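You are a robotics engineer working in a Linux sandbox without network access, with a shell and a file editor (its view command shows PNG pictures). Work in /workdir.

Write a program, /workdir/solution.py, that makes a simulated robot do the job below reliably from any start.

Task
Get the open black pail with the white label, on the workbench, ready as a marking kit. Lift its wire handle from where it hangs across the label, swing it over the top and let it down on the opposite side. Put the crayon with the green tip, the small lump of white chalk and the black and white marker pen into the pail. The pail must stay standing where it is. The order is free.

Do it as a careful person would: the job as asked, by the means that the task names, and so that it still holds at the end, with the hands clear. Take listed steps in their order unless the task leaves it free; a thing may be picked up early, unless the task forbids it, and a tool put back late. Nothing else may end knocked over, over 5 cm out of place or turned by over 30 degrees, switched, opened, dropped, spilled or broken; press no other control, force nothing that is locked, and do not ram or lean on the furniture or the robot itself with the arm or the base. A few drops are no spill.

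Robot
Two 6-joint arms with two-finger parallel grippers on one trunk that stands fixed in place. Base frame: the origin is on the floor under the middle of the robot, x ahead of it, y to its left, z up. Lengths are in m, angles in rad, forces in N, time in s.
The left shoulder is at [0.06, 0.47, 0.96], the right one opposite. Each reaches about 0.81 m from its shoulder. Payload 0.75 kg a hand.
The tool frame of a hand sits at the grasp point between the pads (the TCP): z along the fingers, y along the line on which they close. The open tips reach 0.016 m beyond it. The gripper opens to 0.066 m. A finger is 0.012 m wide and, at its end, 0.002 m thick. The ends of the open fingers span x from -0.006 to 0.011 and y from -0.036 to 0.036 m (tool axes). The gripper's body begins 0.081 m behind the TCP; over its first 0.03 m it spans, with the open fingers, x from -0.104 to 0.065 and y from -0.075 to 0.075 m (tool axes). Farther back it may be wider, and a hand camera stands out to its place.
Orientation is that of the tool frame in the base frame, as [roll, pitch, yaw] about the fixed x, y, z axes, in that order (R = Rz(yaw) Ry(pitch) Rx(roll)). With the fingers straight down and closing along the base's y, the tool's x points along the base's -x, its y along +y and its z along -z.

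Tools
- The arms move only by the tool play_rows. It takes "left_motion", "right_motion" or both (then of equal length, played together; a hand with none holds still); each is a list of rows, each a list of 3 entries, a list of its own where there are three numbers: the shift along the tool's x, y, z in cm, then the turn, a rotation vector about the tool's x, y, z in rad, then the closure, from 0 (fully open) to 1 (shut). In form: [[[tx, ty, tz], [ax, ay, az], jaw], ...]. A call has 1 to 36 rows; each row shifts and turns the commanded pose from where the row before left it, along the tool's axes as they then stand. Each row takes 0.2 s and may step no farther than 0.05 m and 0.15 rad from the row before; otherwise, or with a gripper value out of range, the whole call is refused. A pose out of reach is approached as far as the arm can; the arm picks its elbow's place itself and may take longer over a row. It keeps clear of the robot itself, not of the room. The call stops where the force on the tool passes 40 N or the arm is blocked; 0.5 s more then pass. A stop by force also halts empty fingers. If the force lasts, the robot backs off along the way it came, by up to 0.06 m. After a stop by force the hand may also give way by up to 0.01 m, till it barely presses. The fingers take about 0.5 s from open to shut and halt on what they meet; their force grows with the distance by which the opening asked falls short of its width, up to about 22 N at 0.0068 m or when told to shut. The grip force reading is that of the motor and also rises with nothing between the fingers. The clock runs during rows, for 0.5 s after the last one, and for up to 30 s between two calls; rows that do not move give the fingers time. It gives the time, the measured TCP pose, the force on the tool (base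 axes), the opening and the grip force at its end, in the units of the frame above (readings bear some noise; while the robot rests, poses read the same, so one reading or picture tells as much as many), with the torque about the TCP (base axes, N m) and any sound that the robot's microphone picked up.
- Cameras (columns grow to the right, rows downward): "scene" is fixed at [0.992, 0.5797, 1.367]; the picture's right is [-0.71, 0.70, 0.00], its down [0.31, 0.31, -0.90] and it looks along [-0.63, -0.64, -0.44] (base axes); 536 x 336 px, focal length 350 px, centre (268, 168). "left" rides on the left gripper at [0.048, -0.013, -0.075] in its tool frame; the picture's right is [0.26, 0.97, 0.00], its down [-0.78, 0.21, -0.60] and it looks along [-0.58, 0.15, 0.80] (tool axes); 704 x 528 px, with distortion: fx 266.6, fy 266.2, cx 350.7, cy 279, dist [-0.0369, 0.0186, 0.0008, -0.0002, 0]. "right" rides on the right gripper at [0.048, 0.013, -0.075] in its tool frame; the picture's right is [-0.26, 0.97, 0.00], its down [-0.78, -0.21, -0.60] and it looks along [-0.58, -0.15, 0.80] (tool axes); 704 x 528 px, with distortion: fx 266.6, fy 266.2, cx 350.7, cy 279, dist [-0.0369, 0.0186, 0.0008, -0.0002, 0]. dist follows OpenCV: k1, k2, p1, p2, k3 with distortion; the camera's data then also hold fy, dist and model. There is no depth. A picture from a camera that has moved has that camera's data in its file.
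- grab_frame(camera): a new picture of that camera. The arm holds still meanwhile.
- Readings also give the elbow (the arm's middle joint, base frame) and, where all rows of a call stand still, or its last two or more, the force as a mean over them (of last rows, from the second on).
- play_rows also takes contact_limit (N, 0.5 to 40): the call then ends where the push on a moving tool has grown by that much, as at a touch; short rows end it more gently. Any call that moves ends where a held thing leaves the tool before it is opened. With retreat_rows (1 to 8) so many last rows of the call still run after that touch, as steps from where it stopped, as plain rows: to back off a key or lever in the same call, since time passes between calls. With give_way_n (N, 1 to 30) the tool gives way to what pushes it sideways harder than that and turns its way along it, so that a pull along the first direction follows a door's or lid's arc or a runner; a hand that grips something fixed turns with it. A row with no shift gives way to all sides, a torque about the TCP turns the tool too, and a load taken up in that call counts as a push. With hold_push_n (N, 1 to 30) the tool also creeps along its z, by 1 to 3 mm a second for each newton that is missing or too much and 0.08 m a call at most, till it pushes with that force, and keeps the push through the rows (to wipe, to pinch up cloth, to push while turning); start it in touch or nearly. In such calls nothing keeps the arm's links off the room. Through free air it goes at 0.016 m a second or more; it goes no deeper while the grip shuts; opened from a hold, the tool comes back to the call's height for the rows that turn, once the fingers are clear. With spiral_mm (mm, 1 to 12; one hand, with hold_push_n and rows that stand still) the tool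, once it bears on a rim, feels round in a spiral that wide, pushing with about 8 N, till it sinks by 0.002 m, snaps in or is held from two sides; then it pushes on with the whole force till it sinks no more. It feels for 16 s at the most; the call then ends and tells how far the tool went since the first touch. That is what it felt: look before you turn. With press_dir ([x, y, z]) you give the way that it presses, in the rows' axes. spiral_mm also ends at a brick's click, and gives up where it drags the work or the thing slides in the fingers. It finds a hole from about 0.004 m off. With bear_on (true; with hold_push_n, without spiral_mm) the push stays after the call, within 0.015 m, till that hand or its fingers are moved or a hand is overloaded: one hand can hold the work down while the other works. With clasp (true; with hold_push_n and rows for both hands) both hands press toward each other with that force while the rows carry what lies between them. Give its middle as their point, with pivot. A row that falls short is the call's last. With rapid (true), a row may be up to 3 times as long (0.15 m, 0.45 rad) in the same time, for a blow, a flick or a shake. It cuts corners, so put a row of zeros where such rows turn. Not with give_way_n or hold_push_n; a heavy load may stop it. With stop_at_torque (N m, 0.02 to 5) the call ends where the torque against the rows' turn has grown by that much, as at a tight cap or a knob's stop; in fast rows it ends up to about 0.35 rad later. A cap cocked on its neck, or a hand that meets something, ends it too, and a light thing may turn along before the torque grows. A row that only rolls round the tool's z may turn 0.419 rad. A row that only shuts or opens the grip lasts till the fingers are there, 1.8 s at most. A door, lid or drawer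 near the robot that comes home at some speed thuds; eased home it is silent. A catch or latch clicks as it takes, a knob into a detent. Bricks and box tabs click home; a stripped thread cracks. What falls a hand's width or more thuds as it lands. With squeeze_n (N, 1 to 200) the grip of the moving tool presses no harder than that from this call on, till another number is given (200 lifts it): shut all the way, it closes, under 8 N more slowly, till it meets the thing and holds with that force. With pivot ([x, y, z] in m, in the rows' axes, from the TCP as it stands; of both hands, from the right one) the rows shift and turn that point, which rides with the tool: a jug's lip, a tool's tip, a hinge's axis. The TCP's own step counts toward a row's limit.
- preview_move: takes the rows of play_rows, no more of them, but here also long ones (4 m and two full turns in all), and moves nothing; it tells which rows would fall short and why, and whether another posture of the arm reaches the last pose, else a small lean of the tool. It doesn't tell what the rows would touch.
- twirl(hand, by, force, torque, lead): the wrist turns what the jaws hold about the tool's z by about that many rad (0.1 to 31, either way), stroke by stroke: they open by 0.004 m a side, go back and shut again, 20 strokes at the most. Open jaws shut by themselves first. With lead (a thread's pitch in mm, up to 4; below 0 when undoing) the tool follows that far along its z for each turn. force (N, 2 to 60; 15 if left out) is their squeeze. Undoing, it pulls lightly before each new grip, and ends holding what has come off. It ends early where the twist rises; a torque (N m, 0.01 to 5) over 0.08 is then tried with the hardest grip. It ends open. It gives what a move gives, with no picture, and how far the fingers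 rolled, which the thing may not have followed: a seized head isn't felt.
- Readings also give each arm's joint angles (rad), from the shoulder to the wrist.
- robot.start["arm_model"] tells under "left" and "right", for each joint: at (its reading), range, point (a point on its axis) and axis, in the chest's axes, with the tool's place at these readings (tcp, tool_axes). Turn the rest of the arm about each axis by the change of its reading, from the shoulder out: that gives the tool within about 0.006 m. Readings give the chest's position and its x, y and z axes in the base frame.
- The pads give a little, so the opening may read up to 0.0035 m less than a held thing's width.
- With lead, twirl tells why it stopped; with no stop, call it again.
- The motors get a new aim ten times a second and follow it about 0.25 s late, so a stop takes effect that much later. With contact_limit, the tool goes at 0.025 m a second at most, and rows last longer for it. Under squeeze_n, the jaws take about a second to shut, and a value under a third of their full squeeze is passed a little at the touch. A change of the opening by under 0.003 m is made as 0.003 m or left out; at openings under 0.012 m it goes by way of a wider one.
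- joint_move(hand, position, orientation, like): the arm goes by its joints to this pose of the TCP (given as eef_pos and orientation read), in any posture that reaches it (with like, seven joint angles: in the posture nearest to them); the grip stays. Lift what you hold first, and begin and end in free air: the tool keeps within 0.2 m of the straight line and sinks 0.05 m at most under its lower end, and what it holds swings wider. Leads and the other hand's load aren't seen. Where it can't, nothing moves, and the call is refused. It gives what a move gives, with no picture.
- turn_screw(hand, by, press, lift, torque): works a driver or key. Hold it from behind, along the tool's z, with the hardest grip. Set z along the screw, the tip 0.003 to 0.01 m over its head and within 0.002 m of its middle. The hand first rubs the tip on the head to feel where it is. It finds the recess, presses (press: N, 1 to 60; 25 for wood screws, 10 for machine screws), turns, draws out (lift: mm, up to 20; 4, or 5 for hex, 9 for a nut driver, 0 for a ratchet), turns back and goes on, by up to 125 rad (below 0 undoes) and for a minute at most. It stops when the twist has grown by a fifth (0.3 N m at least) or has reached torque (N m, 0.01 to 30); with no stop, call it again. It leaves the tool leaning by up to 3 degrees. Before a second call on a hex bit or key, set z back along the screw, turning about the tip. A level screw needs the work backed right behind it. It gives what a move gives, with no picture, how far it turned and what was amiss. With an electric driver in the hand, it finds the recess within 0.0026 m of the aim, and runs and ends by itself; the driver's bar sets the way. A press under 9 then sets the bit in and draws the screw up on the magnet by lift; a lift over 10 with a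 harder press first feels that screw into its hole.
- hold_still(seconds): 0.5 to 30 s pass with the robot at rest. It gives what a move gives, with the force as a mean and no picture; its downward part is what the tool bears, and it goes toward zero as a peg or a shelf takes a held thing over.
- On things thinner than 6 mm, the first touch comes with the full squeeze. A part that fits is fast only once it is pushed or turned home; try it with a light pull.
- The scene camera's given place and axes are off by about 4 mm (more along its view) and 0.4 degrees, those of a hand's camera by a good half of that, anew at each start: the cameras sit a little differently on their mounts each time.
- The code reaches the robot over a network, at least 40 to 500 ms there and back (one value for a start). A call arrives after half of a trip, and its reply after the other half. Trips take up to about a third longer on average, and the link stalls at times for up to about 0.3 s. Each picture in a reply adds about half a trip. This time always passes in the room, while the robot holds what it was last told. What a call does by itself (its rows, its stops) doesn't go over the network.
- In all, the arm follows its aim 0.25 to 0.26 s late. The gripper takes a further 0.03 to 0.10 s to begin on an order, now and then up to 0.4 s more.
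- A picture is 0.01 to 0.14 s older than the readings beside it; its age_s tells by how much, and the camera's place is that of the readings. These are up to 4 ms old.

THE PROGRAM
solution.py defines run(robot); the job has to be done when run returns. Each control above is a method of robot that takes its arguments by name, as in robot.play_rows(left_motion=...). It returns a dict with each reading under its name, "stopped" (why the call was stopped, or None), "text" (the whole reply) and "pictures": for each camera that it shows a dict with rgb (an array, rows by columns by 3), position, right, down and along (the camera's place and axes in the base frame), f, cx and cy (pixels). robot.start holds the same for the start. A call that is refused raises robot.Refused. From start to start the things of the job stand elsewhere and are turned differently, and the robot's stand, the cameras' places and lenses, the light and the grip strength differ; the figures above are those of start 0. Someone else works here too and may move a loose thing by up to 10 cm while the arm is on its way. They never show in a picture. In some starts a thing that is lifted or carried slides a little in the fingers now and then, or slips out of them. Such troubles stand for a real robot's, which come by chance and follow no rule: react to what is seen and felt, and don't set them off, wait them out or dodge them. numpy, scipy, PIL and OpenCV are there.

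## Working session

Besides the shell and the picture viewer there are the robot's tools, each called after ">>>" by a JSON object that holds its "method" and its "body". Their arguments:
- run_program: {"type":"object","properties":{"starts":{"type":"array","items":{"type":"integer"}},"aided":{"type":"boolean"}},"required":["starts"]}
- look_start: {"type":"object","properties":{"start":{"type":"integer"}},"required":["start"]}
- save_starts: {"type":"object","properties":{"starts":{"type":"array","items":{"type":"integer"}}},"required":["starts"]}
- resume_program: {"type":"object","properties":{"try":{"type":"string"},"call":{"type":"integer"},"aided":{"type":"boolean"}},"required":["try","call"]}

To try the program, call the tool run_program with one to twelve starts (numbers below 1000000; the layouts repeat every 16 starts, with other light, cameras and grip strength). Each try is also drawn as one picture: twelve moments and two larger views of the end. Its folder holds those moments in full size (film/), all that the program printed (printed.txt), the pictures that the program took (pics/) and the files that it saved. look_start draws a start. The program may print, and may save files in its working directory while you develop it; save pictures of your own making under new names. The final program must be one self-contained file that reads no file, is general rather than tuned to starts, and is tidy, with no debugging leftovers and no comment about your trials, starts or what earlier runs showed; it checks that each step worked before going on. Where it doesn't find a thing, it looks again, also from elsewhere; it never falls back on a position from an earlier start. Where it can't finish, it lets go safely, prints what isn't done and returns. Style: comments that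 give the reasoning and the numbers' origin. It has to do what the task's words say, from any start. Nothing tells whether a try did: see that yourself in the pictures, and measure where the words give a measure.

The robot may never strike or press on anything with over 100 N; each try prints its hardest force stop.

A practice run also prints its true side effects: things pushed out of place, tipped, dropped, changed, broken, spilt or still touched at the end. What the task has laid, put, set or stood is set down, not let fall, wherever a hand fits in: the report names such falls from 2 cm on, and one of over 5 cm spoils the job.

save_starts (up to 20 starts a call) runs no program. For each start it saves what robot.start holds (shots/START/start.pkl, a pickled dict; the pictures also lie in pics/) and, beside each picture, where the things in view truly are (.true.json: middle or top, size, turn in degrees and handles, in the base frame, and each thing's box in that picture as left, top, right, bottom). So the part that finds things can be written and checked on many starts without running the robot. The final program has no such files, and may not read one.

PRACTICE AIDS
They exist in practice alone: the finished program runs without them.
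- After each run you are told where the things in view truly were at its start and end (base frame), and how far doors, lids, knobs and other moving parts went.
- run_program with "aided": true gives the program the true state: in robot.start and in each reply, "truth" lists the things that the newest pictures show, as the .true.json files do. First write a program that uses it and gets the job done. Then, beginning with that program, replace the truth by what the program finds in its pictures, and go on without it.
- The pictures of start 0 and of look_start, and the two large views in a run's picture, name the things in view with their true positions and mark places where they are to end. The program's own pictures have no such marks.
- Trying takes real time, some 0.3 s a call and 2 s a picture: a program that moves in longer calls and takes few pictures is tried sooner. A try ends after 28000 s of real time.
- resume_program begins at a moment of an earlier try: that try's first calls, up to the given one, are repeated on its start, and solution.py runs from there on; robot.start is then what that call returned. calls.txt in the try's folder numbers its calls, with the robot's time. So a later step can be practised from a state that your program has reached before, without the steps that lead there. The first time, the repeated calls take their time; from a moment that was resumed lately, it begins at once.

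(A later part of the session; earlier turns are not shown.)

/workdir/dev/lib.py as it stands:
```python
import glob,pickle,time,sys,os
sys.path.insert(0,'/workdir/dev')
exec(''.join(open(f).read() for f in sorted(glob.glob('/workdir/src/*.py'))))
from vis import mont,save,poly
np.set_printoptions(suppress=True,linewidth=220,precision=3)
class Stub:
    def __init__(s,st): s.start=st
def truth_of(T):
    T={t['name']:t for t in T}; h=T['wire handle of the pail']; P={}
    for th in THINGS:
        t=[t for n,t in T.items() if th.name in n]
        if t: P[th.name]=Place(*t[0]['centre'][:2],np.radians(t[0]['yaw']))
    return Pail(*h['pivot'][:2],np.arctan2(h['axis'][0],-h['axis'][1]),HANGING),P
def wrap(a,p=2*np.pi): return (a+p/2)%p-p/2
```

```bash
cd /workdir; cat src/5_job.py
```

```text
# ---------------------------------------------------------------- the job

PARKED = np.array([0, -0.3, 1.6, 0, 1.6, 0])    # high above the arm's own side, out of the other's way

# TCP place and downward() angles in degrees for the left hand; the right mirrors them.
# Together they show all of the bench within reach past a pail anywhere in its middle, and
# their wrists differ enough to tell the joints' errors apart.
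SURVEY = ((0.32, 0.33, 1.09, -105, -15, 5), (0.27, 0.05, 1.13, -20, 15, 0), (0.46, 0.34, 1.09, 5, 30, 20),
          (0.44, 0.31, 1.20, 95, -45, -10), (0.38, 0.35, 1.17, 15, 5, 30))
# Each later survey looks from elsewhere, with the joints this far off. It only ever lifts the hand.
ELSEWHERE = (-0.1, -0.1, 0, 0, -0.1, -0.3), (0.1, 0, 0, 0, 0.1, 0.3)

# Least scores, each midway between what the real thing and anything else measured.
RIM_SEEN, WIRE_SEEN, THING_SEEN = 0.3, 0.25, 0.68

THING_SQUEEZE = 12      # N; ample for things of some 20 g, and far from crushing chalk
WIRE_SQUEEZE = 4        # N; lifts the handle, yet lets the wire turn between the pads
TRIES = 5               # for each thing, for the handle, and for finding what is missing


class Job:
    def __init__(self, robot):
        self.robot = robot
        self.arms = [Arm(robot, "left"), Arm(robot, "right")]
        self.calibration = Calibration(self.arms)
        self.pail, self.front_edge, self.clutter, self.places = None, None, None, {}
        self.views = []             # those of the latest survey
        self.stowed = set()
        self.tries = Counter()

    def world(self, without=None, **options):
        places = {thing: place for thing, place in self.places.items() if thing is not without}
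        return World(self.pail, self.clutter, places, **options)

    # ---- moving and looking

    def park(self, arm):
        if np.abs(arm.q - PARKED).max() > 0.1:
            arm.follow(route(self.world(), arm, PARKED))

    def go(self, arm, q):
        for other in self.arms:
            if other is not arm:
                self.park(other)
        arm.follow(route(self.world(), arm, q))

    def carry(self, arm, q, load):
        arm.follow(route(self.world(), arm, q, load, self.front_edge))

    def look(self, arm):
        view = View(arm, self.robot.grab_frame(camera=arm.side)["pictures"][arm.side])
        self.calibration.add(view)
        return view

    def survey(self):
        """Photograph the bench, and find the pail, its handle, the things and the clutter."""
        views = []
        for arm, left in zip(self.arms, (1, -1)):
            arm.grip(0)             # shut fingers hide the least
            for x, y, z, *angles in SURVEY:
                q = arm.solve(np.array([x, left * y, z]), downward(*np.radians(angles) * (left, 1, left)))
                self.go(arm, q + RANDOM.uniform(*ELSEWHERE) if self.views else q)
                views.append(self.look(arm))
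        self.views = views
        self.calibration.adjust()
        if min(self.calibration.support(arm) for arm in self.arms) < 3:
            raise Setback("too few pictures match to calibrate the arms")
        pail, self.front_edge = self.find_pail(views), find_front_edge(views)
        colours, known = top_view(views, pail, self.front_edge)
        found = {thing: find_thing(thing, colours, known) for thing in THINGS}
        self.places = {thing: best[0][1] for thing, best in found.items() if best and best[0][0] > THING_SEEN}
        self.pail, self.clutter = pail, find_clutter(colours, self.places)
        self.stowed -= set(self.places)

    def find_pail(self, views):
        centre, support = find_rim(views, dark_discs(views))
        if support < RIM_SEEN:
            raise Setback("the pail is not to be seen")
        # The handle falls by its weight, so it lies at one of its two stops.
        if self.pail is None:
            fits = [find_handle(views, centre, HANGING, np.radians(np.arange(0, 360, 2)))]
        else:
            yaws = self.pail.yaw + np.radians(np.arange(-30, 31, 2))
            fits = [find_handle(views, centre, elevation, yaws) for elevation in (HANGING, SWUNG)]
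        pail, support = max(fits, key=lambda fit: fit[1])
        if support < WIRE_SEEN:
            raise Setback("the handle is not to be seen")
        return pail

    def look_down(self, arm, target, like, choices, past=None):
        shape = partial(sight_moves, target, arm.mount, like, past)
        sight = plan(self.world(), arm, shape, *choices)
        if sight.cost > COST_LIMIT:
            raise Setback(f"the {arm.side} hand finds no place to look from")
        arm.grip(OPEN)
        self.go(arm, carry_out(sight, shape)[0][0])
        view = self.look(arm)
        self.calibration.adjust()
        return view

    def check_in_pail(self, arm, things, like):
        view = self.look_down(arm, vector(self.pail.x, self.pail.y, FLOOR), like, PEEK_RANGE)
        self.stowed |= {thing for thing in things if score_in_pail(thing, view, self.pail) > THING_SEEN}
        for thing in things:
            if thing not in self.stowed:
                raise Setback(f"the {thing.name} does not show in the pail")

    # ---- the things

    def approach(self, thing):
        """Look at a thing from close by, to see that it still lies there. Returns the plan for taking it."""
        for _ in range(3):
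            place, world = self.places[thing], self.world(without=thing)
            shape = partial(grasp_moves, thing, place)
            grasp = min((plan(world, arm, shape, *GRASP_RANGE) for arm in self.arms), key=lambda found: found.cost)
            if grasp.cost > COST_LIMIT:
                raise Setback(f"no hand can get at the {thing.name}")
            view = self.look_down(grasp.arm, vector(place.x, place.y, BENCH), shape(grasp.choice[None]).R[0, 0],
                                  CLOSE_UP_RANGE, self.pail)
            found = find_thing(thing, *top_view([view], self.pail, self.front_edge))
            # Where the thing is expected, less of it in view will do.
            found = [seen for score, seen in found
                     if score > THING_SEEN - 0.2 * (length(np.subtract(seen, place)[:2]) < 0.015)]
            if not found:
                raise Setback(f"the {thing.name} is no longer where it was")
            swivel = (found[0].yaw - place.yaw + np.pi / 2) % np.pi - np.pi / 2
            self.places[thing] = found[0]._replace(yaw=place.yaw + swivel)
            if length(np.subtract(found[0], place)[:2]) < 0.015 and abs(swivel) < 0.25:
                # Close enough to go on from here, with the same grasp touched up.
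                low, high = np.array(GRASP_RANGE)
                slack = np.array([0.1, 0.1, 0.1, 0.3, 0.004])
                low[0], high[0] = -np.inf, np.inf
                grasp = plan(world, grasp.arm, partial(grasp_moves, thing, self.places[thing]),
                             np.maximum(grasp.choice - slack, low), np.minimum(grasp.choice + slack, high))
                if grasp.cost < COST_LIMIT:
                    return grasp
        raise Setback(f"the {thing.name} does not stay where it is seen")

    def stow(self, thing):
        grasp = self.approach(thing)
        arm = grasp.arm
        way_down, moves = carry_out(grasp, partial(grasp_moves, thing, self.places[thing], steps=8))
        opening, load = moves.opening.item(), Load(moves.load.points[0, 0], thing.width / 2)
        # Nothing is taken up that cannot be delivered.
        shape = partial(drop_moves, self.pail, load, opening, moves.R[0, 0])
        drop = plan(self.world(hollow=True), arm, shape, *DROP_RANGE)
        if drop.cost > COST_LIMIT:
            raise Setback(f"the {arm.side} hand cannot get over the pail")
        way_in, _ = carry_out(drop, partial(shape, steps=8))

        arm.grip(opening)
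        self.go(arm, way_down[0])
        arm.follow(way_down)
        if length(arm.pose(arm.q)[0] - moves.p[0, -1]) > 0.010:
            raise Setback(f"the fingers met something over the {thing.name}")
        arm.settle(way_down[-1])
        arm.grip(0, squeeze_n=THING_SQUEEZE)
        self.check_held(arm, thing)
        del self.places[thing]
        try:
            arm.retrace(way_down)
            self.check_held(arm, thing)
            self.carry(arm, way_in[0], load)
            self.check_held(arm, thing)
            self.check_rim(arm)
            self.release(arm, way_in, opening)
        except Setback:
            if self.holds(arm, thing):      # lay it back rather than let it fall
                self.carry(arm, way_down[0], load)
                arm.follow(way_down)
            raise
        self.check_in_pail(arm, [thing], arm.pose(arm.q)[1])

    def holds(self, arm, thing):
        return arm.jaw == 1 and 0.6 * thing.height < arm.width < min(thing.length + 0.005, OPEN - 0.005)

    def check_held(self, arm, thing):
        if not self.holds(arm, thing):
            raise Setback(f"the {thing.name} is not between the fingers")

    def check_rim(self, arm):
        view = self.look(arm)
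        self.calibration.adjust()
        centre, support = find_rim([view], self.pail[:2] + np.mgrid[-11:12, -11:12].reshape(2, -1).T * 0.01)
        # The hand hides half of the rim, and one picture places it to 4 mm.
        if support < RIM_SEEN / 2 or length(centre - self.pail[:2]) > 0.008:
            raise Setback("the pail is no longer where it was")

    def release(self, arm, way_in, opening):
        try:
            arm.follow(way_in)
            arm.grip(opening)
        finally:
            arm.retrace(way_in)

    # ---- the handle

    def swing(self):
        world = self.world(handle=False)
        swing, flip = min(((plan(world, arm, partial(swing_moves, self.pail, flip), *SWING_RANGE), flip)
                           for arm in self.arms for flip in (0, 1)), key=lambda option: option[0].cost)
        if swing.cost > COST_LIMIT:
            raise Setback("no hand can swing the handle")
        arm = swing.arm
        arm.grip(PINCH_OPENING)
        self.go(arm, carry_out(swing, partial(swing_moves, self.pail, flip))[0][0])
        view = self.look(arm)
        self.calibration.adjust()
        self.pail = self.find_pail(self.views + [view])
        find_handle([view], self.pail[:2], HANGING, self.pail.yaw + np.radians(np.arange(-6, 7, 2)))

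        # 5 degrees, 0.01 m, a row.
        path, _ = carry_out(swing, partial(swing_moves, self.pail, flip, steps=(6, 35, 4)))
        way_in, arc, way_out = path[:7], path[7:41], path[41:]
        arm.follow(way_in)
        # Rising a step first makes the lower finger meet the wire first, which is free to go up.
        arm.follow(arc[:1])
        arm.grip(0, squeeze_n=WIRE_SQUEEZE)
        if not 0.0012 < arm.width < 0.008:
            raise Setback("the wire is not between the fingers")
        arm.follow(arc[1:-2])
        # The fingers part over the last steps, so that the handle sinks onto its stop unforced.
        arm.follow(arc[-2:], np.array([0.016, PINCH_OPENING]))
        arm.follow(way_out)

    # ---- all together

    def let_go(self, arm):
        """Open the fingers where they are, draw them back the way they point, and park."""
        if np.abs(arm.q - PARKED).max() > 0.1:
            arm.grip(min(arm.width + 0.02, OPEN))
            p, R = arm.pose(arm.q)
            way_out = arm.solve(p - np.linspace(0.01, 0.06, 6)[:, None] * R[:, 2], R)
            if posture_cost(arm, way_out) < COST_LIMIT:
                arm.follow(way_out)
            self.park(arm)
        arm.jump(PARKED)

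    def attempt(self, step, *arguments):
        """Run a step; after a setback bring the hands clear. Tells whether it worked."""
        try:
            step(*arguments)
            return True
        except (Setback, self.robot.Refused) as setback:
            print(f"Setback: {setback}.")
        for arm in self.arms * 2:       # a second go, in case the first is stopped as well
            with suppress(Setback, self.robot.Refused):
                self.let_go(arm)
        return False

    def may_try(self, what):
        self.tries[what] += 1
        return self.tries[what] <= TRIES

    def work(self):
        """Do what the latest survey calls for. Tells whether there was anything to do."""
        waiting = sorted((thing for thing in self.places if self.tries[thing] < TRIES), key=self.tries.__getitem__)
        for thing in waiting:
            if self.may_try(thing) and not self.attempt(self.stow, thing):
                break                   # the bench may have changed
        if waiting:
            return True
        missing = [thing for thing in THINGS if thing not in self.stowed and thing not in self.places]
        if missing and self.may_try("searching"):
            # It may have slipped into the pail. Each look is taken with another hand or turn of it.
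            arm = self.arms[self.tries["searching"] % 2]
            if not self.attempt(self.check_in_pail, arm, missing, downward(RANDOM.uniform(-np.pi, np.pi))):
                return True
        if self.pail.handle != SWUNG and self.may_try("handle"):
            self.attempt(self.swing)
            return True
        return False

    def run(self):
        for arm in self.arms:
            self.attempt(arm.jump, PARKED)
        # Every round begins by looking, so the last one only confirms that all is done.
        while self.work() if self.attempt(self.survey) else self.may_try("survey"):
            pass
        for arm in self.arms:
            self.attempt(self.park, arm)
        for thing in THINGS:
            if thing not in self.stowed:
                print(f"Not done: the {thing.name} is not seen to be in the pail.")
        if self.pail is None or self.pail.handle != SWUNG:
            print("Not done: the handle is not seen to be on the far side.")


def run(robot):
    Job(robot).run()
```

```bash
cd /workdir; cat src/3_see.py
```

```text
# ---------------------------------------------------------------- pictures

# The map of the bench covers what the two arms can reach of it.
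MAP_CORNER, MAP_SIZE, CELL = np.array([0.20, -0.66]), np.array([0.66, 1.32]), 0.002


def bench_grid(height, cell=CELL):
    rows, columns = np.round(MAP_SIZE / cell).astype(int)
    return vector(MAP_CORNER[0] + cell * np.arange(rows)[:, None], MAP_CORNER[1] + cell * np.arange(columns), height)


def sample(image, pixels):
    """The image's values at (column, row) positions; zero outside it."""
    flat = pixels.reshape(-1, 2).astype(np.float32)
    padded = np.pad(flat, ((0, -len(flat) % 1024), (0, 0))).reshape(-1, 1024, 2)    # remap wants a picture
    values = cv2.remap(image, padded, None, cv2.INTER_LINEAR)
    return values.reshape((-1,) + image.shape[2:])[:len(flat)].reshape(pixels.shape[:-1] + image.shape[2:])


def on_map(image, points):
    return sample(image, ((points[..., :2] - MAP_CORNER) / CELL)[..., ::-1])


def blur(image, sigma):
    return cv2.GaussianBlur(image, (0, 0), sigma)


def behind_wall(pail, eye, points, margin):
    """Whether the pail, grown by `margin`, hides points outside it from the eye."""
    hidden = False
    for height in np.linspace(BENCH, RIM, 10):
        share = (height - points[..., 2]) / (eye[..., 2] - points[..., 2])
        crossing = points[..., :2] + share[..., None] * (eye[..., :2] - points[..., :2])
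        inside = length(crossing - (pail.x, pail.y)) < wall_radius(height) + HALF_WALL + margin
        hidden = hidden | inside & (share > -0.05)
    return hidden


class View:
    """A hand camera's picture, with where the camera truly was."""

    def __init__(self, arm, picture):
        self.arm, self.q = arm, arm.q.copy()
        rgb = np.asarray(picture["rgb"], np.float32)
        self.lens = np.array([[picture["f"], 0, picture["cx"]], [0, picture["fy"], picture["cy"]], [0, 0, 1]])
        self.distortion = np.array(picture["dist"], float)
        self.mount, self.jitter = arm.camera_mount(picture), np.zeros(6)
        self.locate()

        # The fingers hide part of the picture.
        self.free = np.ones(rgb.shape[:2], np.float32)
        for side in (1, -1):
            finger = (FINGER + (0, arm.width / 2, 0)) * (1, side, 1)
            ahead = (finger - self.mount[0]) @ self.mount[1]
            outline = self.lens[:2, :2].diagonal() * ahead[:, :2] / np.maximum(ahead[:, 2:], 0.005) + self.lens[:2, 2]
            root = (side + 1) / 2 * rgb.shape[1], rgb.shape[0]      # each comes out of a lower corner
            cv2.fillConvexPoly(self.free, cv2.convexHull(np.int32([*outline, root])), 0)
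        # 12 px cover the camera's mounting error of about 4 mm, seen at the tips.
        self.free = cv2.erode(self.free, np.ones((25, 25)))

        # Ratios of colours, taken against the wood's, do not change with light or cast.
        red, green, blue = np.moveaxis(np.log(blur(rgb, 0.7) + 8), -1, 0)
        self.colours = np.dstack([np.minimum(red, blue), green - red, blue - red])
        ahead = bench_grid(BENCH, 0.01)[10:45, 16:-16]         # the stretch in front of the robot, mostly wood
        colours = self.at(self.colours, ahead)[self.sees(ahead)]
        if len(colours):
            warmer = colours[:, GREY] <= np.median(colours[:, GREY])     # all else there is greyer than wood
            self.colours -= np.median(colours[warmer], 0)

        # Edges as doubled direction angles, so that both flanks of a wire add up. A step
        # of 4 % per pixel counts half, which is above the cameras' grain.
        dx, dy = (cv2.Sobel(green, cv2.CV_32F, *way, scale=1 / 8) for way in ((1, 0), (0, 1)))
        self.edges = blur(np.dstack([dx * dx - dy * dy, 2 * dx * dy]) / (dx * dx + dy * dy + 0.04 ** 2)[..., None], 1.5)
        self.grain = self.find_grain(green)

    def camera(self, errors):
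        p, R, _ = self.arm.frames(self.q, errors)
        slip = errors[..., 12:] + self.jitter
        return p + apply(R, self.mount[0] + slip[..., :3]), R @ spin(slip[..., 3:]) @ self.mount[1]

    def locate(self):
        self.eye, self.axes = self.camera(self.arm.errors)

    def project(self, points):
        ahead = (points - self.eye) @ self.axes
        flat = ahead[..., :2] / np.maximum(ahead[..., 2:], 1e-3)
        square = np.minimum((flat ** 2).sum(-1, keepdims=True), 4)      # beyond the picture's corners
        # The tangential terms of the distortion are under half a pixel.
        flat = flat * (1 + self.distortion[0] * square + self.distortion[1] * square ** 2)
        return flat * self.lens[:2, :2].diagonal() + self.lens[:2, 2]

    def on_bench(self, pixels):
        flat = cv2.undistortPoints(pixels[:, None], self.lens, self.distortion * (1, 1, 0, 0, 0))[:, 0]
        rays = np.c_[flat, np.ones(len(flat))] @ self.axes.T
        return self.eye + rays * (BENCH - self.eye[2]) / rays[:, 2:]

    def at(self, image, points):
        return sample(image, self.project(points))

    def sees(self, points):
        return self.at(self.free, points) > 0.99

    def find_grain(self, brightness):
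        """SIFT marks of the wood, found in the picture as if taken from straight above."""
        cell = 0.001
        pixels = self.project(bench_grid(BENCH, cell))
        wood = self.free * (self.colours[..., GREY] < 0.25) * (self.colours[..., PALE] > -1)
        wood = cv2.morphologyEx((sample(wood, pixels) > 0.5).astype(np.uint8), cv2.MORPH_CLOSE, np.ones((7, 7)))
        flat = sample(brightness, pixels)
        detail = np.clip(128 + 500 * (blur(flat, 1) - blur(flat, 8)), 0, 255).astype(np.uint8)
        marks, looks = cv2.SIFT_create(contrastThreshold=0.02).detectAndCompute(detail, cv2.erode(wood, np.ones((9, 9))))
        if not marks:
            return np.zeros((0, 2)), None
        strongest = np.argsort([-mark.response for mark in marks])[:1500]
        places = MAP_CORNER + cell * np.array([mark.pt[::-1] for mark in marks])[strongest]
        return self.project(vector(*places.T, BENCH)), looks[strongest]

    def match(self, other):
        """Pixels of the same marks in both pictures, or None."""
        (mine, my_looks), (theirs, their_looks) = self.grain, other.grain
        if min(len(mine), len(theirs)) < 14:
            return None
        here, there = self.on_bench(mine)[:, :2], other.on_bench(theirs)[:, :2]
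        # Two cameras, each 6 degrees off at 0.45 m, disagree by 0.09 m at most.
        near = (cdist(here, there) < 0.09).astype(np.uint8)
        pairs = np.array([(two[0].queryIdx, two[0].trainIdx)
                          for two in cv2.BFMatcher().knnMatch(my_looks, their_looks, 2, near)
                          if len(two) == 2 and two[0].distance < 0.8 * two[1].distance])
        if len(pairs) < 14:
            return None
        # Only marks on the bench's plane agree on one homography; 14 never do by chance.
        _, agree = cv2.findHomography(here[pairs[:, 0]], there[pairs[:, 1]], cv2.RANSAC, 0.0012)
        if agree is None or agree.sum() < 14:
            return None
        pairs = RANDOM.permutation(pairs[agree.ravel() > 0])[:80]
        return mine[pairs[:, 0]], theirs[pairs[:, 1]]


# ---------------------------------------------------------------- calibration

# How large an arm's errors are expected to be: six joint zeros (the task names 2 to 6
# degrees at the hand), shift and tilt of its foot (measured), and shift and turn of its
# camera (the task: a good half of 4 mm and 0.4 degrees).
ERROR_SPREAD = np.r_[[0.05] * 6, 0.004, 0.004, 0.001, [0.005] * 3, [0.0023] * 3, [0.004] * 3]
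JITTER_SPREAD = np.r_[[0.0005] * 3, [0.002] * 3]        # what is left over in a single picture


class Calibration:
    """Finds the errors of both arms that make all pictures of the bench agree."""

    def __init__(self, arms):
        self.arms, self.views, self.links = arms, [], []

    def add(self, view):
        # The first ten pictures cover the whole bench; the latest are taken nearby.
        for index, other in enumerate(self.views):
            match = view.match(other) if index < 10 or index >= len(self.views) - 4 else None
            if match:
                self.links.append((len(self.views), index, *match))
        self.views.append(view)

    def support(self, arm):
        """How many of this arm's pictures are tied to others."""
        return len({index for link in self.links for index in link[:2] if self.views[index].arm is arm})

    def twists(self, index, size):
        """How a camera moves with each unknown, as velocity at the origin and turn."""
        view, step = self.views[index], 1e-6
        eyes, axes = view.camera(view.arm.errors + step * np.eye(18))
        turns = Rotation.from_matrix(axes @ view.axes.T).as_rotvec() / step
        each = np.c_[(eyes - view.eye) / step + np.cross(view.eye, turns), turns]
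        twists, first = np.zeros((size, 6)), 18 * self.arms.index(view.arm)
        twists[first:first + 18], twists[36 + 6 * index:42 + 6 * index] = each, each[12:]
        return twists

    def adjust(self):
        """Gauss-Newton on the gaps between where two pictures put the same mark."""
        unknowns = [arm.errors for arm in self.arms] + [view.jitter for view in self.views]
        spread = np.r_[np.tile(ERROR_SPREAD, 2), np.tile(JITTER_SPREAD, len(self.views))]
        for outlier in (20, 20, 6, 2, 2, 2):        # in units of a mark's own uncertainty
            twists = [self.twists(index, len(spread)) for index in range(len(self.views))]
            normal, slope = np.diag(spread ** -2), np.concatenate(unknowns) / spread ** 2
            for first, second, *pixels in self.links:
                pair = self.views[first], self.views[second]
                marks = [view.on_bench(seen) for view, seen in zip(pair, pixels)]
                # Derivatives are taken at the common middle; otherwise shrinking the scene would pay.
                middle, rates, variance = (marks[0] + marks[1]) / 2, [], 0.0007 ** 2
                for view, sign in zip(pair, (1, -1)):
                    ray = middle - view.eye
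                    slide = np.eye(3)[:2] - (ray[:, :2] / ray[:, 2:])[..., None] * UP
                    rates.append(sign * np.dstack([slide, np.cross(middle[:, None], slide)]))
                    variance = variance + (length(ray) ** 2 / ray[:, 2] / view.lens[0, 0]) ** 2
                scatter = 0.4 * np.sqrt(variance)       # marks were measured to repeat to 0.4 px
                gap = (marks[0] - marks[1])[:, :2]
                weight = 1 / np.hypot(scatter, length(gap) / outlier)
                rates = (np.dstack(rates) * weight[:, None, None]).reshape(-1, 12)
                both = np.hstack([twists[first], twists[second]])
                normal += both @ (rates.T @ rates) @ both.T
                slope += both @ (rates.T @ (gap * weight[:, None]).ravel())
            steps = np.split(np.linalg.solve(normal, slope), np.cumsum([len(u) for u in unknowns])[:-1])
            for unknown, step in zip(unknowns, steps):
                unknown -= step
            for view in self.views:
                view.locate()


# ---------------------------------------------------------------- finding the pail

def edge_support(views, curve, pail=None):
    """How well edges run along a curve (its points in the last but one axis), and how much of it is seen."""
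    total, count = 0, 0
    for view in views:
        pixels = view.project(curve)
        middle, step = (pixels[..., 1:, :] + pixels[..., :-1, :]) / 2, np.diff(pixels, axis=-2)
        across = 2 * np.arctan2(step[..., 0], -step[..., 1])
        seen = sample(view.free, middle) > 0.99
        if pail:
            # The wall hides the wire, and right beside it the rim's edges would pass for wire.
            seen &= ~behind_wall(pail, view.eye, curve[..., 1:, :], 0.003)
        edges = sample(view.edges, middle)
        total = total + (seen * (edges[..., 0] * np.cos(across) + edges[..., 1] * np.sin(across))).sum(-1)
        count = count + seen.sum(-1)
    # A little of the curve in view proves little: it takes half of it to count half.
    return total / (count + curve.shape[-2] / 2)


def find_front_edge(views):
    """The x of the bench's front edge, which runs across in front of the robot."""
    x = MAP_CORNER[0] + np.arange(0, 0.25, CELL)
    return x[np.argmax(edge_support(views, vector(x[:, None], np.linspace(-0.5, 0.5, 50), BENCH)))]


def dark_discs(views):
    """The 150 cells of a 0.01 m grid round which the rim's level looks darkest."""
    grid = bench_grid(RIM, 0.01).reshape(-1, 1, 3)
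    disc = grid + np.vstack([ring((0, 0), 0.07, 0, 16), ring((0, 0), 0.035, 0, 6)])
    dark, seen = 0, 0
    for view in views:
        visible, colours = view.sees(disc), view.at(view.colours, disc)
        # PALE less GREY is about the red of a warm colour: here under 55 % of the wood's.
        dark = dark + (visible & (colours[..., PALE] - colours[..., GREY] < -0.6)).sum(-1)
        seen = seen + visible.sum(-1)
    return grid[np.argsort(-dark / (seen + 10))[:150], 0, :2]


def find_rim(views, cells):
    """The middle of the pail's rim within these cells of 0.01 m, and its edge support."""
    circle = ring((0, 0), RIM_RADIUS, RIM, 60)

    def cost(centres, _=None):
        return -edge_support(views, vector(*centres.T, 0)[:, None] + circle)

    # The edge is some 3 mm wide, so it is looked for at nine places in each cell.
    tries = (cells[:, None] + np.mgrid[-1:2, -1:2].reshape(2, -1).T * 0.01 / 3).reshape(-1, 2)
    centre = tries[np.argmin(cost(tries))]
    centre, misfit = search(cost, centre - 0.005, centre + 0.005, 50, [centre])
    return centre, -misfit


def find_handle(views, centre, elevation, yaws):
    """The best fit of the wire at this elevation, and its edge support."""
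    along = np.linspace(-HANDLE_PIECES / 2, HANDLE_PIECES / 2, 4 * HANDLE_PIECES + 1)
    body = Pail(*centre, 0, elevation)

    def cost(tries, _=None):
        return -edge_support(views, handle_point(Pail(*tries.T[..., None], elevation), along), body)

    tries = vector(*centre, yaws)
    best = tries[np.argmin(cost(tries))]
    slack = np.array([0.002, 0.002, 0.06])      # the rim is found to about 2 mm
    best, misfit = search(cost, best - slack, best + slack, 100, [best])
    return Pail(*best, elevation), -misfit


# ---------------------------------------------------------------- finding the things

def top_view(views, pail, front_edge):
    """The bench's colours from straight above, blended from the views; and where they are known."""
    grid = bench_grid(BENCH + 0.012)        # about the level of the things' outlines
    total, weights = 0, 0
    for view in views:
        seen = view.sees(grid) & ~behind_wall(pail, view.eye, grid, 0.003) & (grid[..., 0] > front_edge)
        # Near views count more, and each fades out over 8 cells so that it leaves no seam.
        fade = np.minimum(cv2.distanceTransform(seen.astype(np.uint8), cv2.DIST_L2, 3) / 8, 1)
        weight = fade * length(grid - view.eye) ** -4
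        total, weights = total + weight[..., None] * view.at(view.colours, grid), weights + weight
    return (total / np.maximum(weights, 1e-9)[..., None]).astype(np.float32), np.float32(weights > 0)


def side_contrasts(thing, colours, known, places):
    """For each side of each part: how it stands out (up to 1), and whether it is in view."""
    contrasts, in_view = [], []
    centres, axes = vector(places[:, 0], places[:, 1], 0), turn("Z", places[:, 2])
    spots, depths = np.linspace(-0.7, 0.7, 5)[:, None], np.array([0.003, 0.006])
    for part in thing.parts:
        half = np.array([part.end - part.start, part.width, 0]) / 2
        for outward in np.array([[1, 0, 0], [-1, 0, 0], [0, 1, 0], [0, -1, 0]]):
            edge = ((part.start + part.end) / 2, 0, 0) + half * (outward + spots * np.cross(UP, outward))
            probes = edge + np.multiply.outer(np.r_[-depths, depths], outward)[:, None]
            points = (centres[:, None] + probes.reshape(-1, 3) @ inverse(axes)).reshape(len(places), 2, -1, 3)
            inner, outer = np.moveaxis(on_map(colours[..., part.channel], points), 1, 0)
            seen = (on_map(known, points) > 0.99).all(1)
            contrast = np.tanh((inner - outer) / part.contrast)
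            contrasts.append((contrast * seen).sum(1) / np.maximum(seen.sum(1), 1))
            in_view.append(seen.mean(1) >= 0.3)
    return np.array(contrasts), np.array(in_view)


def find_thing(thing, colours, known):
    """Candidate places with their scores, the best first."""
    def cost(places, _=None):
        contrasts, in_view = side_contrasts(thing, colours, known, places)
        # The weakest side tells a thing from the end of something longer; the mean centres it.
        return -(np.where(in_view, contrasts, 0.4).min(0) + (contrasts * in_view).mean(0)) / 2

    part = thing.parts[0]
    channel = colours[..., part.channel]
    blobs = known * (blur(channel, 3) - blur(channel, 12))
    peaks = np.argwhere((blobs == cv2.dilate(blobs, np.ones((15, 15)))) & (blobs > 0.05))
    peaks = peaks[np.argsort(-blobs[tuple(peaks.T)])[:40]]
    # A peak lies somewhere along the thing's first part, and the thing may point any way.
    along, yaw = np.meshgrid(np.arange(part.start + 0.008, part.end - 0.004, 0.005), np.radians(np.arange(0, 360, 7.5)))
    offsets = (vector(0, 0, yaw) - along[..., None] * heading(yaw)).reshape(-1, 3)
    rough = []
    for peak in peaks:
        tries = np.r_[MAP_CORNER + CELL * peak, 0] + offsets
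        costs = cost(tries)
        rough.append((costs.min(), *tries[costs.argmin()]))
    found, slack = [], np.array([0.008, 0.008, 0.2])
    for _, *start in sorted(rough)[:4]:
        place, misfit = search(cost, start - slack, start + slack, 100, [start])
        found.append((-misfit, Place(*place)))
    return sorted(found, reverse=True)


def find_clutter(colours, places):
    """A map of what is greyer than wood, specks and the things themselves left out."""
    # Steel measured 0.4 to 0.6 greyer than wood, stains and shadows under 0.15.
    grey = np.uint8(colours[..., GREY] > 0.22) & (1 - footprints(places, 0.008))
    return cv2.morphologyEx(grey, cv2.MORPH_OPEN, np.ones((5, 5)))


def score_in_pail(thing, view, pail):
    """How well a thing's first part shows on the pail's floor, whose grey hides the others.

    A stretch of a larger pale thing could pass for a smaller one, but not the other way round.
    """
    grid = bench_grid(FLOOR + 0.012)
    known = view.sees(grid) & (length(grid[..., :2] - pail[:2]) < RIM_RADIUS)
    found = find_thing(thing._replace(parts=thing.parts[:1]), view.at(view.colours, grid), np.float32(known))
    return found[0][0] if found else 0
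```

```bash
cd /workdir; echo ------; cat dev/tail.py; echo ------; cat dev/exp_swing.py; echo -----; cat dev/sum.py; echo -----; cat dev/ed.py; echo ----; cat dev/t4.py; ls dev
```

```text
------


# ======================= development log (not part of the final program)
import pickle, time, traceback
np.set_printoptions(suppress=True, linewidth=200, precision=3)
_OUT = open('out.txt', 'w'); _LOG = []; _T = {}; _J = []; _CLK = [0]; _LAST = ['']
def say(*a): print('%5.0f' % _CLK[0], *a, file=_OUT, flush=True)
def _mm(v): return (np.asarray(v) * 1e3).round(1)
def _wrap(name, after, cls=None):
    f = getattr(cls, name) if cls else globals()[name]
    def g(*a, **k):
        r = f(*a, **k)
        try: after(r, *a, **k)
        except Exception as e: say('LOGERR', name, e)
        return r
    if cls: setattr(cls, name, g)
    else: globals()[name] = g
def _true(key):
    return next((t for n, t in _T.items() if key in n), None)
class _Robot:
    def __init__(s, r): s.r, s.start, s.Refused, s.n = r, r.start, r.Refused, 0
    def __getattr__(s, name):
        def f(**k):
            r = getattr(s.r, name)(**k); s.n += 1; _CLK[0] = r.get('clock', _CLK[0])
            for t in r.get('truth') or []: _T[t['name']] = t
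            if name == 'grab_frame':
                arm = _J[0].arms[k['camera'] == 'right']
                pic = dict(r['pictures'][k['camera']]); pic['rgb'] = np.asarray(pic['rgb'], np.uint8)
                _LOG.append(dict(side=arm.side, q=arm.q.copy(), width=arm.width, pic=pic, truth=dict(_T), caller=[f.name for f in traceback.extract_stack()[-6:-1]], call=s.n))
            _LAST[:] = [r.get('text', '')]
            if r.get('stopped'): say('STOP call', s.n, r['stopped'][:90])
            if 'heard' in r.get('text', ''): say('heard', r['text'].split('heard')[1][:30].replace('\n', ' '))
            return r
        return f
def _a_rim(r, views, cells):
    t = _true('primer pail'); say('rim n=%d' % len(views), '%.2f' % r[1], 'vs truth', t and _mm(r[0] - t['centre'][:2]), 'vs last', _J[0].pail and _mm(r[0] - _J[0].pail[:2]))
def _a_handle(r, views, centre, el, yaws):
    t = _true('wire handle'); say('wire n=%d el=%.0f %.2f' % (len(views), np.degrees(el), r[1]), _mm(np.subtract(r[0][:2], centre)), t and 'dyaw %.1f now %s' % (np.degrees((r[0].yaw - np.arctan2(t['axis'][0], -t['axis'][1]) + np.pi) % (2 * np.pi) - np.pi), t['now']))
def _a_thing(r, thing, *a):
    if len(thing.parts) == 1: return say('inpail', thing.name[:6], r and '%.2f' % r[0][0])
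    t = _true(thing.name); say('thing', thing.name[:6], [(round(float(s), 2), *([_mm(np.array(p[:2]) - t['centre'][:2]).round().tolist()] if t else [])) for s, p in r[:3]], t and r and 'dyaw %.0f' % ((np.degrees(r[0][1].yaw) - t['yaw'] + 90) % 180 - 90))
def _a_plan(r, world, arm, shape, *a, **k):
    if r.cost < 60: say('plan', shape.func.__name__[:5], arm.side[0], '%.1f' % r.cost, r.choice.round(2))
def _a_follow(r, arm, path, *a):
    who = traceback.extract_stack()[-3].name
    if length(arm.pose(arm.q)[0] - arm.pose(path[-1])[0]) > .02: say('FARMISS', who, arm.q, path[-1], repr(_LAST[0][:700]))
    if who not in ('go', 'park', 'carry'):
        (p, R), (g, G) = arm.pose(arm.q), arm.pose(path[-1])
        say('  follow', who, 'call', arm.robot.n, 'miss', _mm(p - g), '%.1fdeg' % np.degrees(Rotation.from_matrix(R.T @ G).magnitude()), 'w %.4f' % arm.width)
def _a_grip(r, arm, o, **k):
    if k: say('  grip %.4f' % arm.width)
def _a_survey(r, job): say('survey edge %.3f' % job.front_edge, [job.calibration.support(a) for a in job.arms], *[np.degrees(a.errors[:6]).round(1) for a in job.arms], *[_mm(a.errors[12:15]) for a in job.arms], 'call', job.robot.n)
_wrap('find_rim', _a_rim); _wrap('find_handle', _a_handle); _wrap('find_thing', _a_thing); _wrap('plan', _a_plan)
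_wrap('follow', _a_follow, Arm); _wrap('grip', _a_grip, Arm); _wrap('survey', _a_survey, Job)
_print = print
def print(*a, **k):
    if 'file' in k or 'Setback' not in str(a[0]): _print(*a, **k)
    if 'file' not in k: say('PRINT', *a)
def run(robot):
    t0 = time.time()
    for t in robot.start.get('truth') or []: _T[t['name']] = t
    _J.append(Job(_Robot(robot)))
    try: _J[0].run()
    except BaseException: say(traceback.format_exc()); _print('CRASH')
    finally:
        say('real %.0f s' % (time.time() - t0))
        pickle.dump(dict(start={k: v for k, v in robot.start.items() if k != 'pictures'}, looks=_LOG), open('log.pkl', 'wb'))
------

def _truth(J):
    r = J.robot.r.grab_frame(camera='scene'); T = {t['name']: t for t in r['truth']}
    for n, t in T.items(): _T[n] = t
    h = _true('wire handle'); return np.array(_true('primer pail')['centre']), np.arctan2(h['axis'][0], -h['axis'][1]), h['now']
def _exp(J):
    for a in J.arms: a.jump(PARKED)
    J.survey(); c0, y0, _ = _truth(J); P0 = J.pail
    world = J.world(handle=False)
    swing, flip = min(((plan(world, arm, partial(swing_moves, J.pail, flip), *SWING_RANGE), flip) for arm in J.arms for flip in (0, 1)), key=lambda o: o[0].cost)
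    arm = swing.arm; first = True
    for squeeze, dz, dx, fork in EXPS:
      for rev in (0, 1):
        c, y, now = _truth(J)
        if (now > 90) != rev: continue
        J.pail = Pail(P0.x + c[0] - c0[0], P0.y + c[1] - c0[1], P0.yaw + y - y0, SWUNG if rev else HANGING)
        m = swing_moves(J.pail, flip, swing.choice[None], steps=(6, 35, 4))
        path = arm.solve(m.p + dz * 1e-3 * UP + dx * 1e-3 * heading(J.pail.yaw), m.R)[0]
        way_in, arc, way_out = (path[40:][::-1], path[6:40][::-1], path[:6][::-1]) if rev else (path[:7], path[7:41], path[41:])
        log = []
        def note():
            c1, y1, n1 = _truth(J); log.append('%.0f:%.0f/%.1f' % (n1, -(c1 - c) @ heading(y) * 1e3, arm.width * 1e3) + ('^%.0f' % ((c1[2] - .889) * 1e3) if c1[2] > .8895 else '')); return c1, y1
        try:
            arm.grip(PINCH_OPENING)
            if length(arm.q - way_in[0]) > .3: J.go(arm, way_in[0])
            arm.follow(way_in); arm.follow(arc[:1]); arm.grip(0, squeeze_n=squeeze); note()
            a, b = (6, 16) if rev else (17, 26)
            arm.follow(arc[1:a]); note()
            if fork: arm.grip(fork)
            arm.follow(arc[a:(a + b) // 2]); note(); arm.follow(arc[(a + b) // 2:b]); note()
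            if fork: arm.grip(0, squeeze_n=squeeze)
            arm.follow(arc[b:-2]); note()
            arm.follow(arc[-2:], np.array([0.016, PINCH_OPENING])); arm.follow(way_out)
        except Setback as e:
            log.append('LOST'); J.let_go(arm)
        c1, y1 = note()
        say('EXP', 'rev' if rev else 'fwd', (squeeze, dz, dx, fork), *log, 'total %.0f mm %.0f deg' % (length(c1 - c) * 1e3, np.degrees(y1 - y)))
EXPS = [(4, 0, 0, 0), (1, 0, 0, 0), (4, 0, 0, .009), (4, -4, 0, 0), (1, -4, 0, 0), (4, -4, 0, .009), (1, 4, 0, 0), (4, 4, 0, .009), (4, 4, 0, 0)]
def run(robot):
    for t in robot.start.get('truth') or []: _T[t['name']] = t
    _J.append(Job(_Robot(robot)))
    try: _exp(_J[0])
    except BaseException: say(traceback.format_exc()); _print('CRASH')
-----
import sys,re,numpy as np
for d in sys.argv[1:]:
    L=[l.rstrip() for l in open(d+'/out.txt')]; g=lambda p:[m.groups() if m.re.groups>1 else m.group(1) for l in L for m in [re.search(p,l)] if m]
    F=lambda x:' '.join(x)
    print('==',d.split('/')[-1],L[-1].strip())
    rim=g(r'rim n=1\d (\S+)'); print('  rim',rim and min(rim),'one',F(g(r'rim n=1 (\S+)')),'| wire',F('%s/%s:%s'%w for w in g(r'wire n=(\d+) el=(\S+) (\S+)')),'| inpail',F(g(r'inpail \S+ (\S+)')))
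    tr,fa=[],[]
    for l in L:
        if ' thing ' in l:
            for s,x,y in re.findall(r'\((-?[\d.]+), \[(\S+), (\S+?)\]\)',l): (tr if np.hypot(float(x),float(y))<20 else fa).append(float(s))
            if not re.search(r'\[\S+, \S+\]\)',l): tr+=[float(x) for x in re.findall(r'\((-?[\d.]+),\)',l)]
    tr=sorted(x for x in tr if x>.45)
    print('  things low',tr[:4],'false',sorted(fa)[-2:],'grips',F(g(r'grip (\S+)')),'| plans',F(a[:2]+h+c for a,h,c in g(r'plan (\S+) (\w) (\S+)') if float(c)>4 and a!='sight' or float(c)>7))
    big=[(w,m) for w,m in g(r'follow (\S+) call \d+ miss \[(.*?)\]') if np.linalg.norm([float(x) for x in m.split()])>6]
    if big: print('  miss',big)
    for l in L:
        if any(k in l for k in('PRINT','STOP','LOGERR','FARMISS','Error')): print('  ',l.strip()[:130])
-----
def sub(f,a,b):
    f='/workdir/src/'+f; s=open(f).read(); assert s.count(a)==1,(f,s.count(a),a); open(f,'w').write(s.replace(a,b))
def between(f,a,b,new):
    f='/workdir/src/'+f; s=open(f).read(); i=s.index(a); j=s.index(b,i); open(f,'w').write(s[:i]+new+s[j:])
----
from lib import *
from functools import partial
import json
def layout(i):
    st=pickle.load(open(f'shots/{i}/start.pkl','rb')); T=json.load(open(f'shots/{i}/pics/000_scene.true.json'))['things']; pail,P=truth_of(T)
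    return st,pail,{th:P[th.name] for th in THINGS}
if __name__=='__main__':
  for i in map(int,sys.argv[1:]):
    st,pail,P=layout(i); arms=[Arm(Stub(st),h) for h in('left','right')]; cl=np.zeros(bench_grid(0).shape[:2],np.uint8); t0=time.time(); out=[]
    for th,pl in P.items():
        W=World(pail,cl,{k:v for k,v in P.items() if k is not th}); sh=partial(grasp_moves,th,pl)
        g=min((plan(W,a,sh,*GRASP_RANGE) for a in arms),key=lambda p:p.cost); q,m=carry_out(g,sh)
        load=Load(m.load.points[0,0],th.width/2); W=World(pail,cl,{},hollow=True); sh=partial(drop_moves,pail,load,th.width+.036,m.R[0,0])
        d=plan(W,g.arm,sh,*DROP_RANGE); q2,m2=carry_out(d,sh)
        v=plan(World(pail,cl,P),g.arm,partial(sight_moves,vector(pl.x,pl.y,BENCH),g.arm.mount,m.R[0,0],pail),*CLOSE_UP_RANGE); k=plan(World(pail,cl,P),g.arm,partial(sight_moves,vector(pail.x,pail.y,FLOOR),g.arm.mount,m2.R[0,0],None),*PEEK_RANGE)
        print('  sight %.1f'%v.cost,v.choice.round(2),'peek %.1f'%k.cost,end=' | ')
        print(i,'%-6s'%th.name[:6],g.arm.side[0],'%5.1f'%g.cost,np.degrees(g.choice[:3]).round().astype(int),g.choice[3:].round(3),'q2 %.2f'%q[:,2].min(),'| drop %.1f'%d.cost,'tilt %.0f'%np.degrees(np.arccos(-m2.R[0,0,2,2])),(d.choice[3:6]*1e3).round(),'q2 %.2f'%q2[:,2].min())
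    t1=time.time(); W=World(pail,cl,{},handle=False); res=[]
    for a in arms:
        for flip in(0,1):
            sh=partial(swing_moves,pail,flip); res.append((plan(W,a,sh,*SWING_RANGE),sh))
    s,sh=min(res,key=lambda r:r[0].cost); q,m=carry_out(s,sh)
    print(i,'swing yaw %.0f'%np.degrees(pail.yaw),[round(float(r[0].cost),1) for r in res],np.floor(s.choice[0])+.5,np.degrees(s.choice[1:]).round().astype(int),'q2 %.2f gap %.3f'%(q[:,2].min(),W.arm_gap(s.arm,q,m.opening).min()),'t %.1f %.1f'%(t1-t0,time.time()-t1))
ba.py
ba2.py
ba3.py
base.py
dbg.py
ed.py
exp_depth.py
exp_swing.py
f1.py
fake.py
good_018.py
kin.py
kin2.py
lib.py
o1.py
o2.py
o3.py
p_motion.py
replay.py
sum.py
t1.py
t2.py
t3.py
t4.py
tail.py
v1.py
v2.py
v3.py
v4.py
v5.py
v6.py
v7.py
v8.py
vis.py
```

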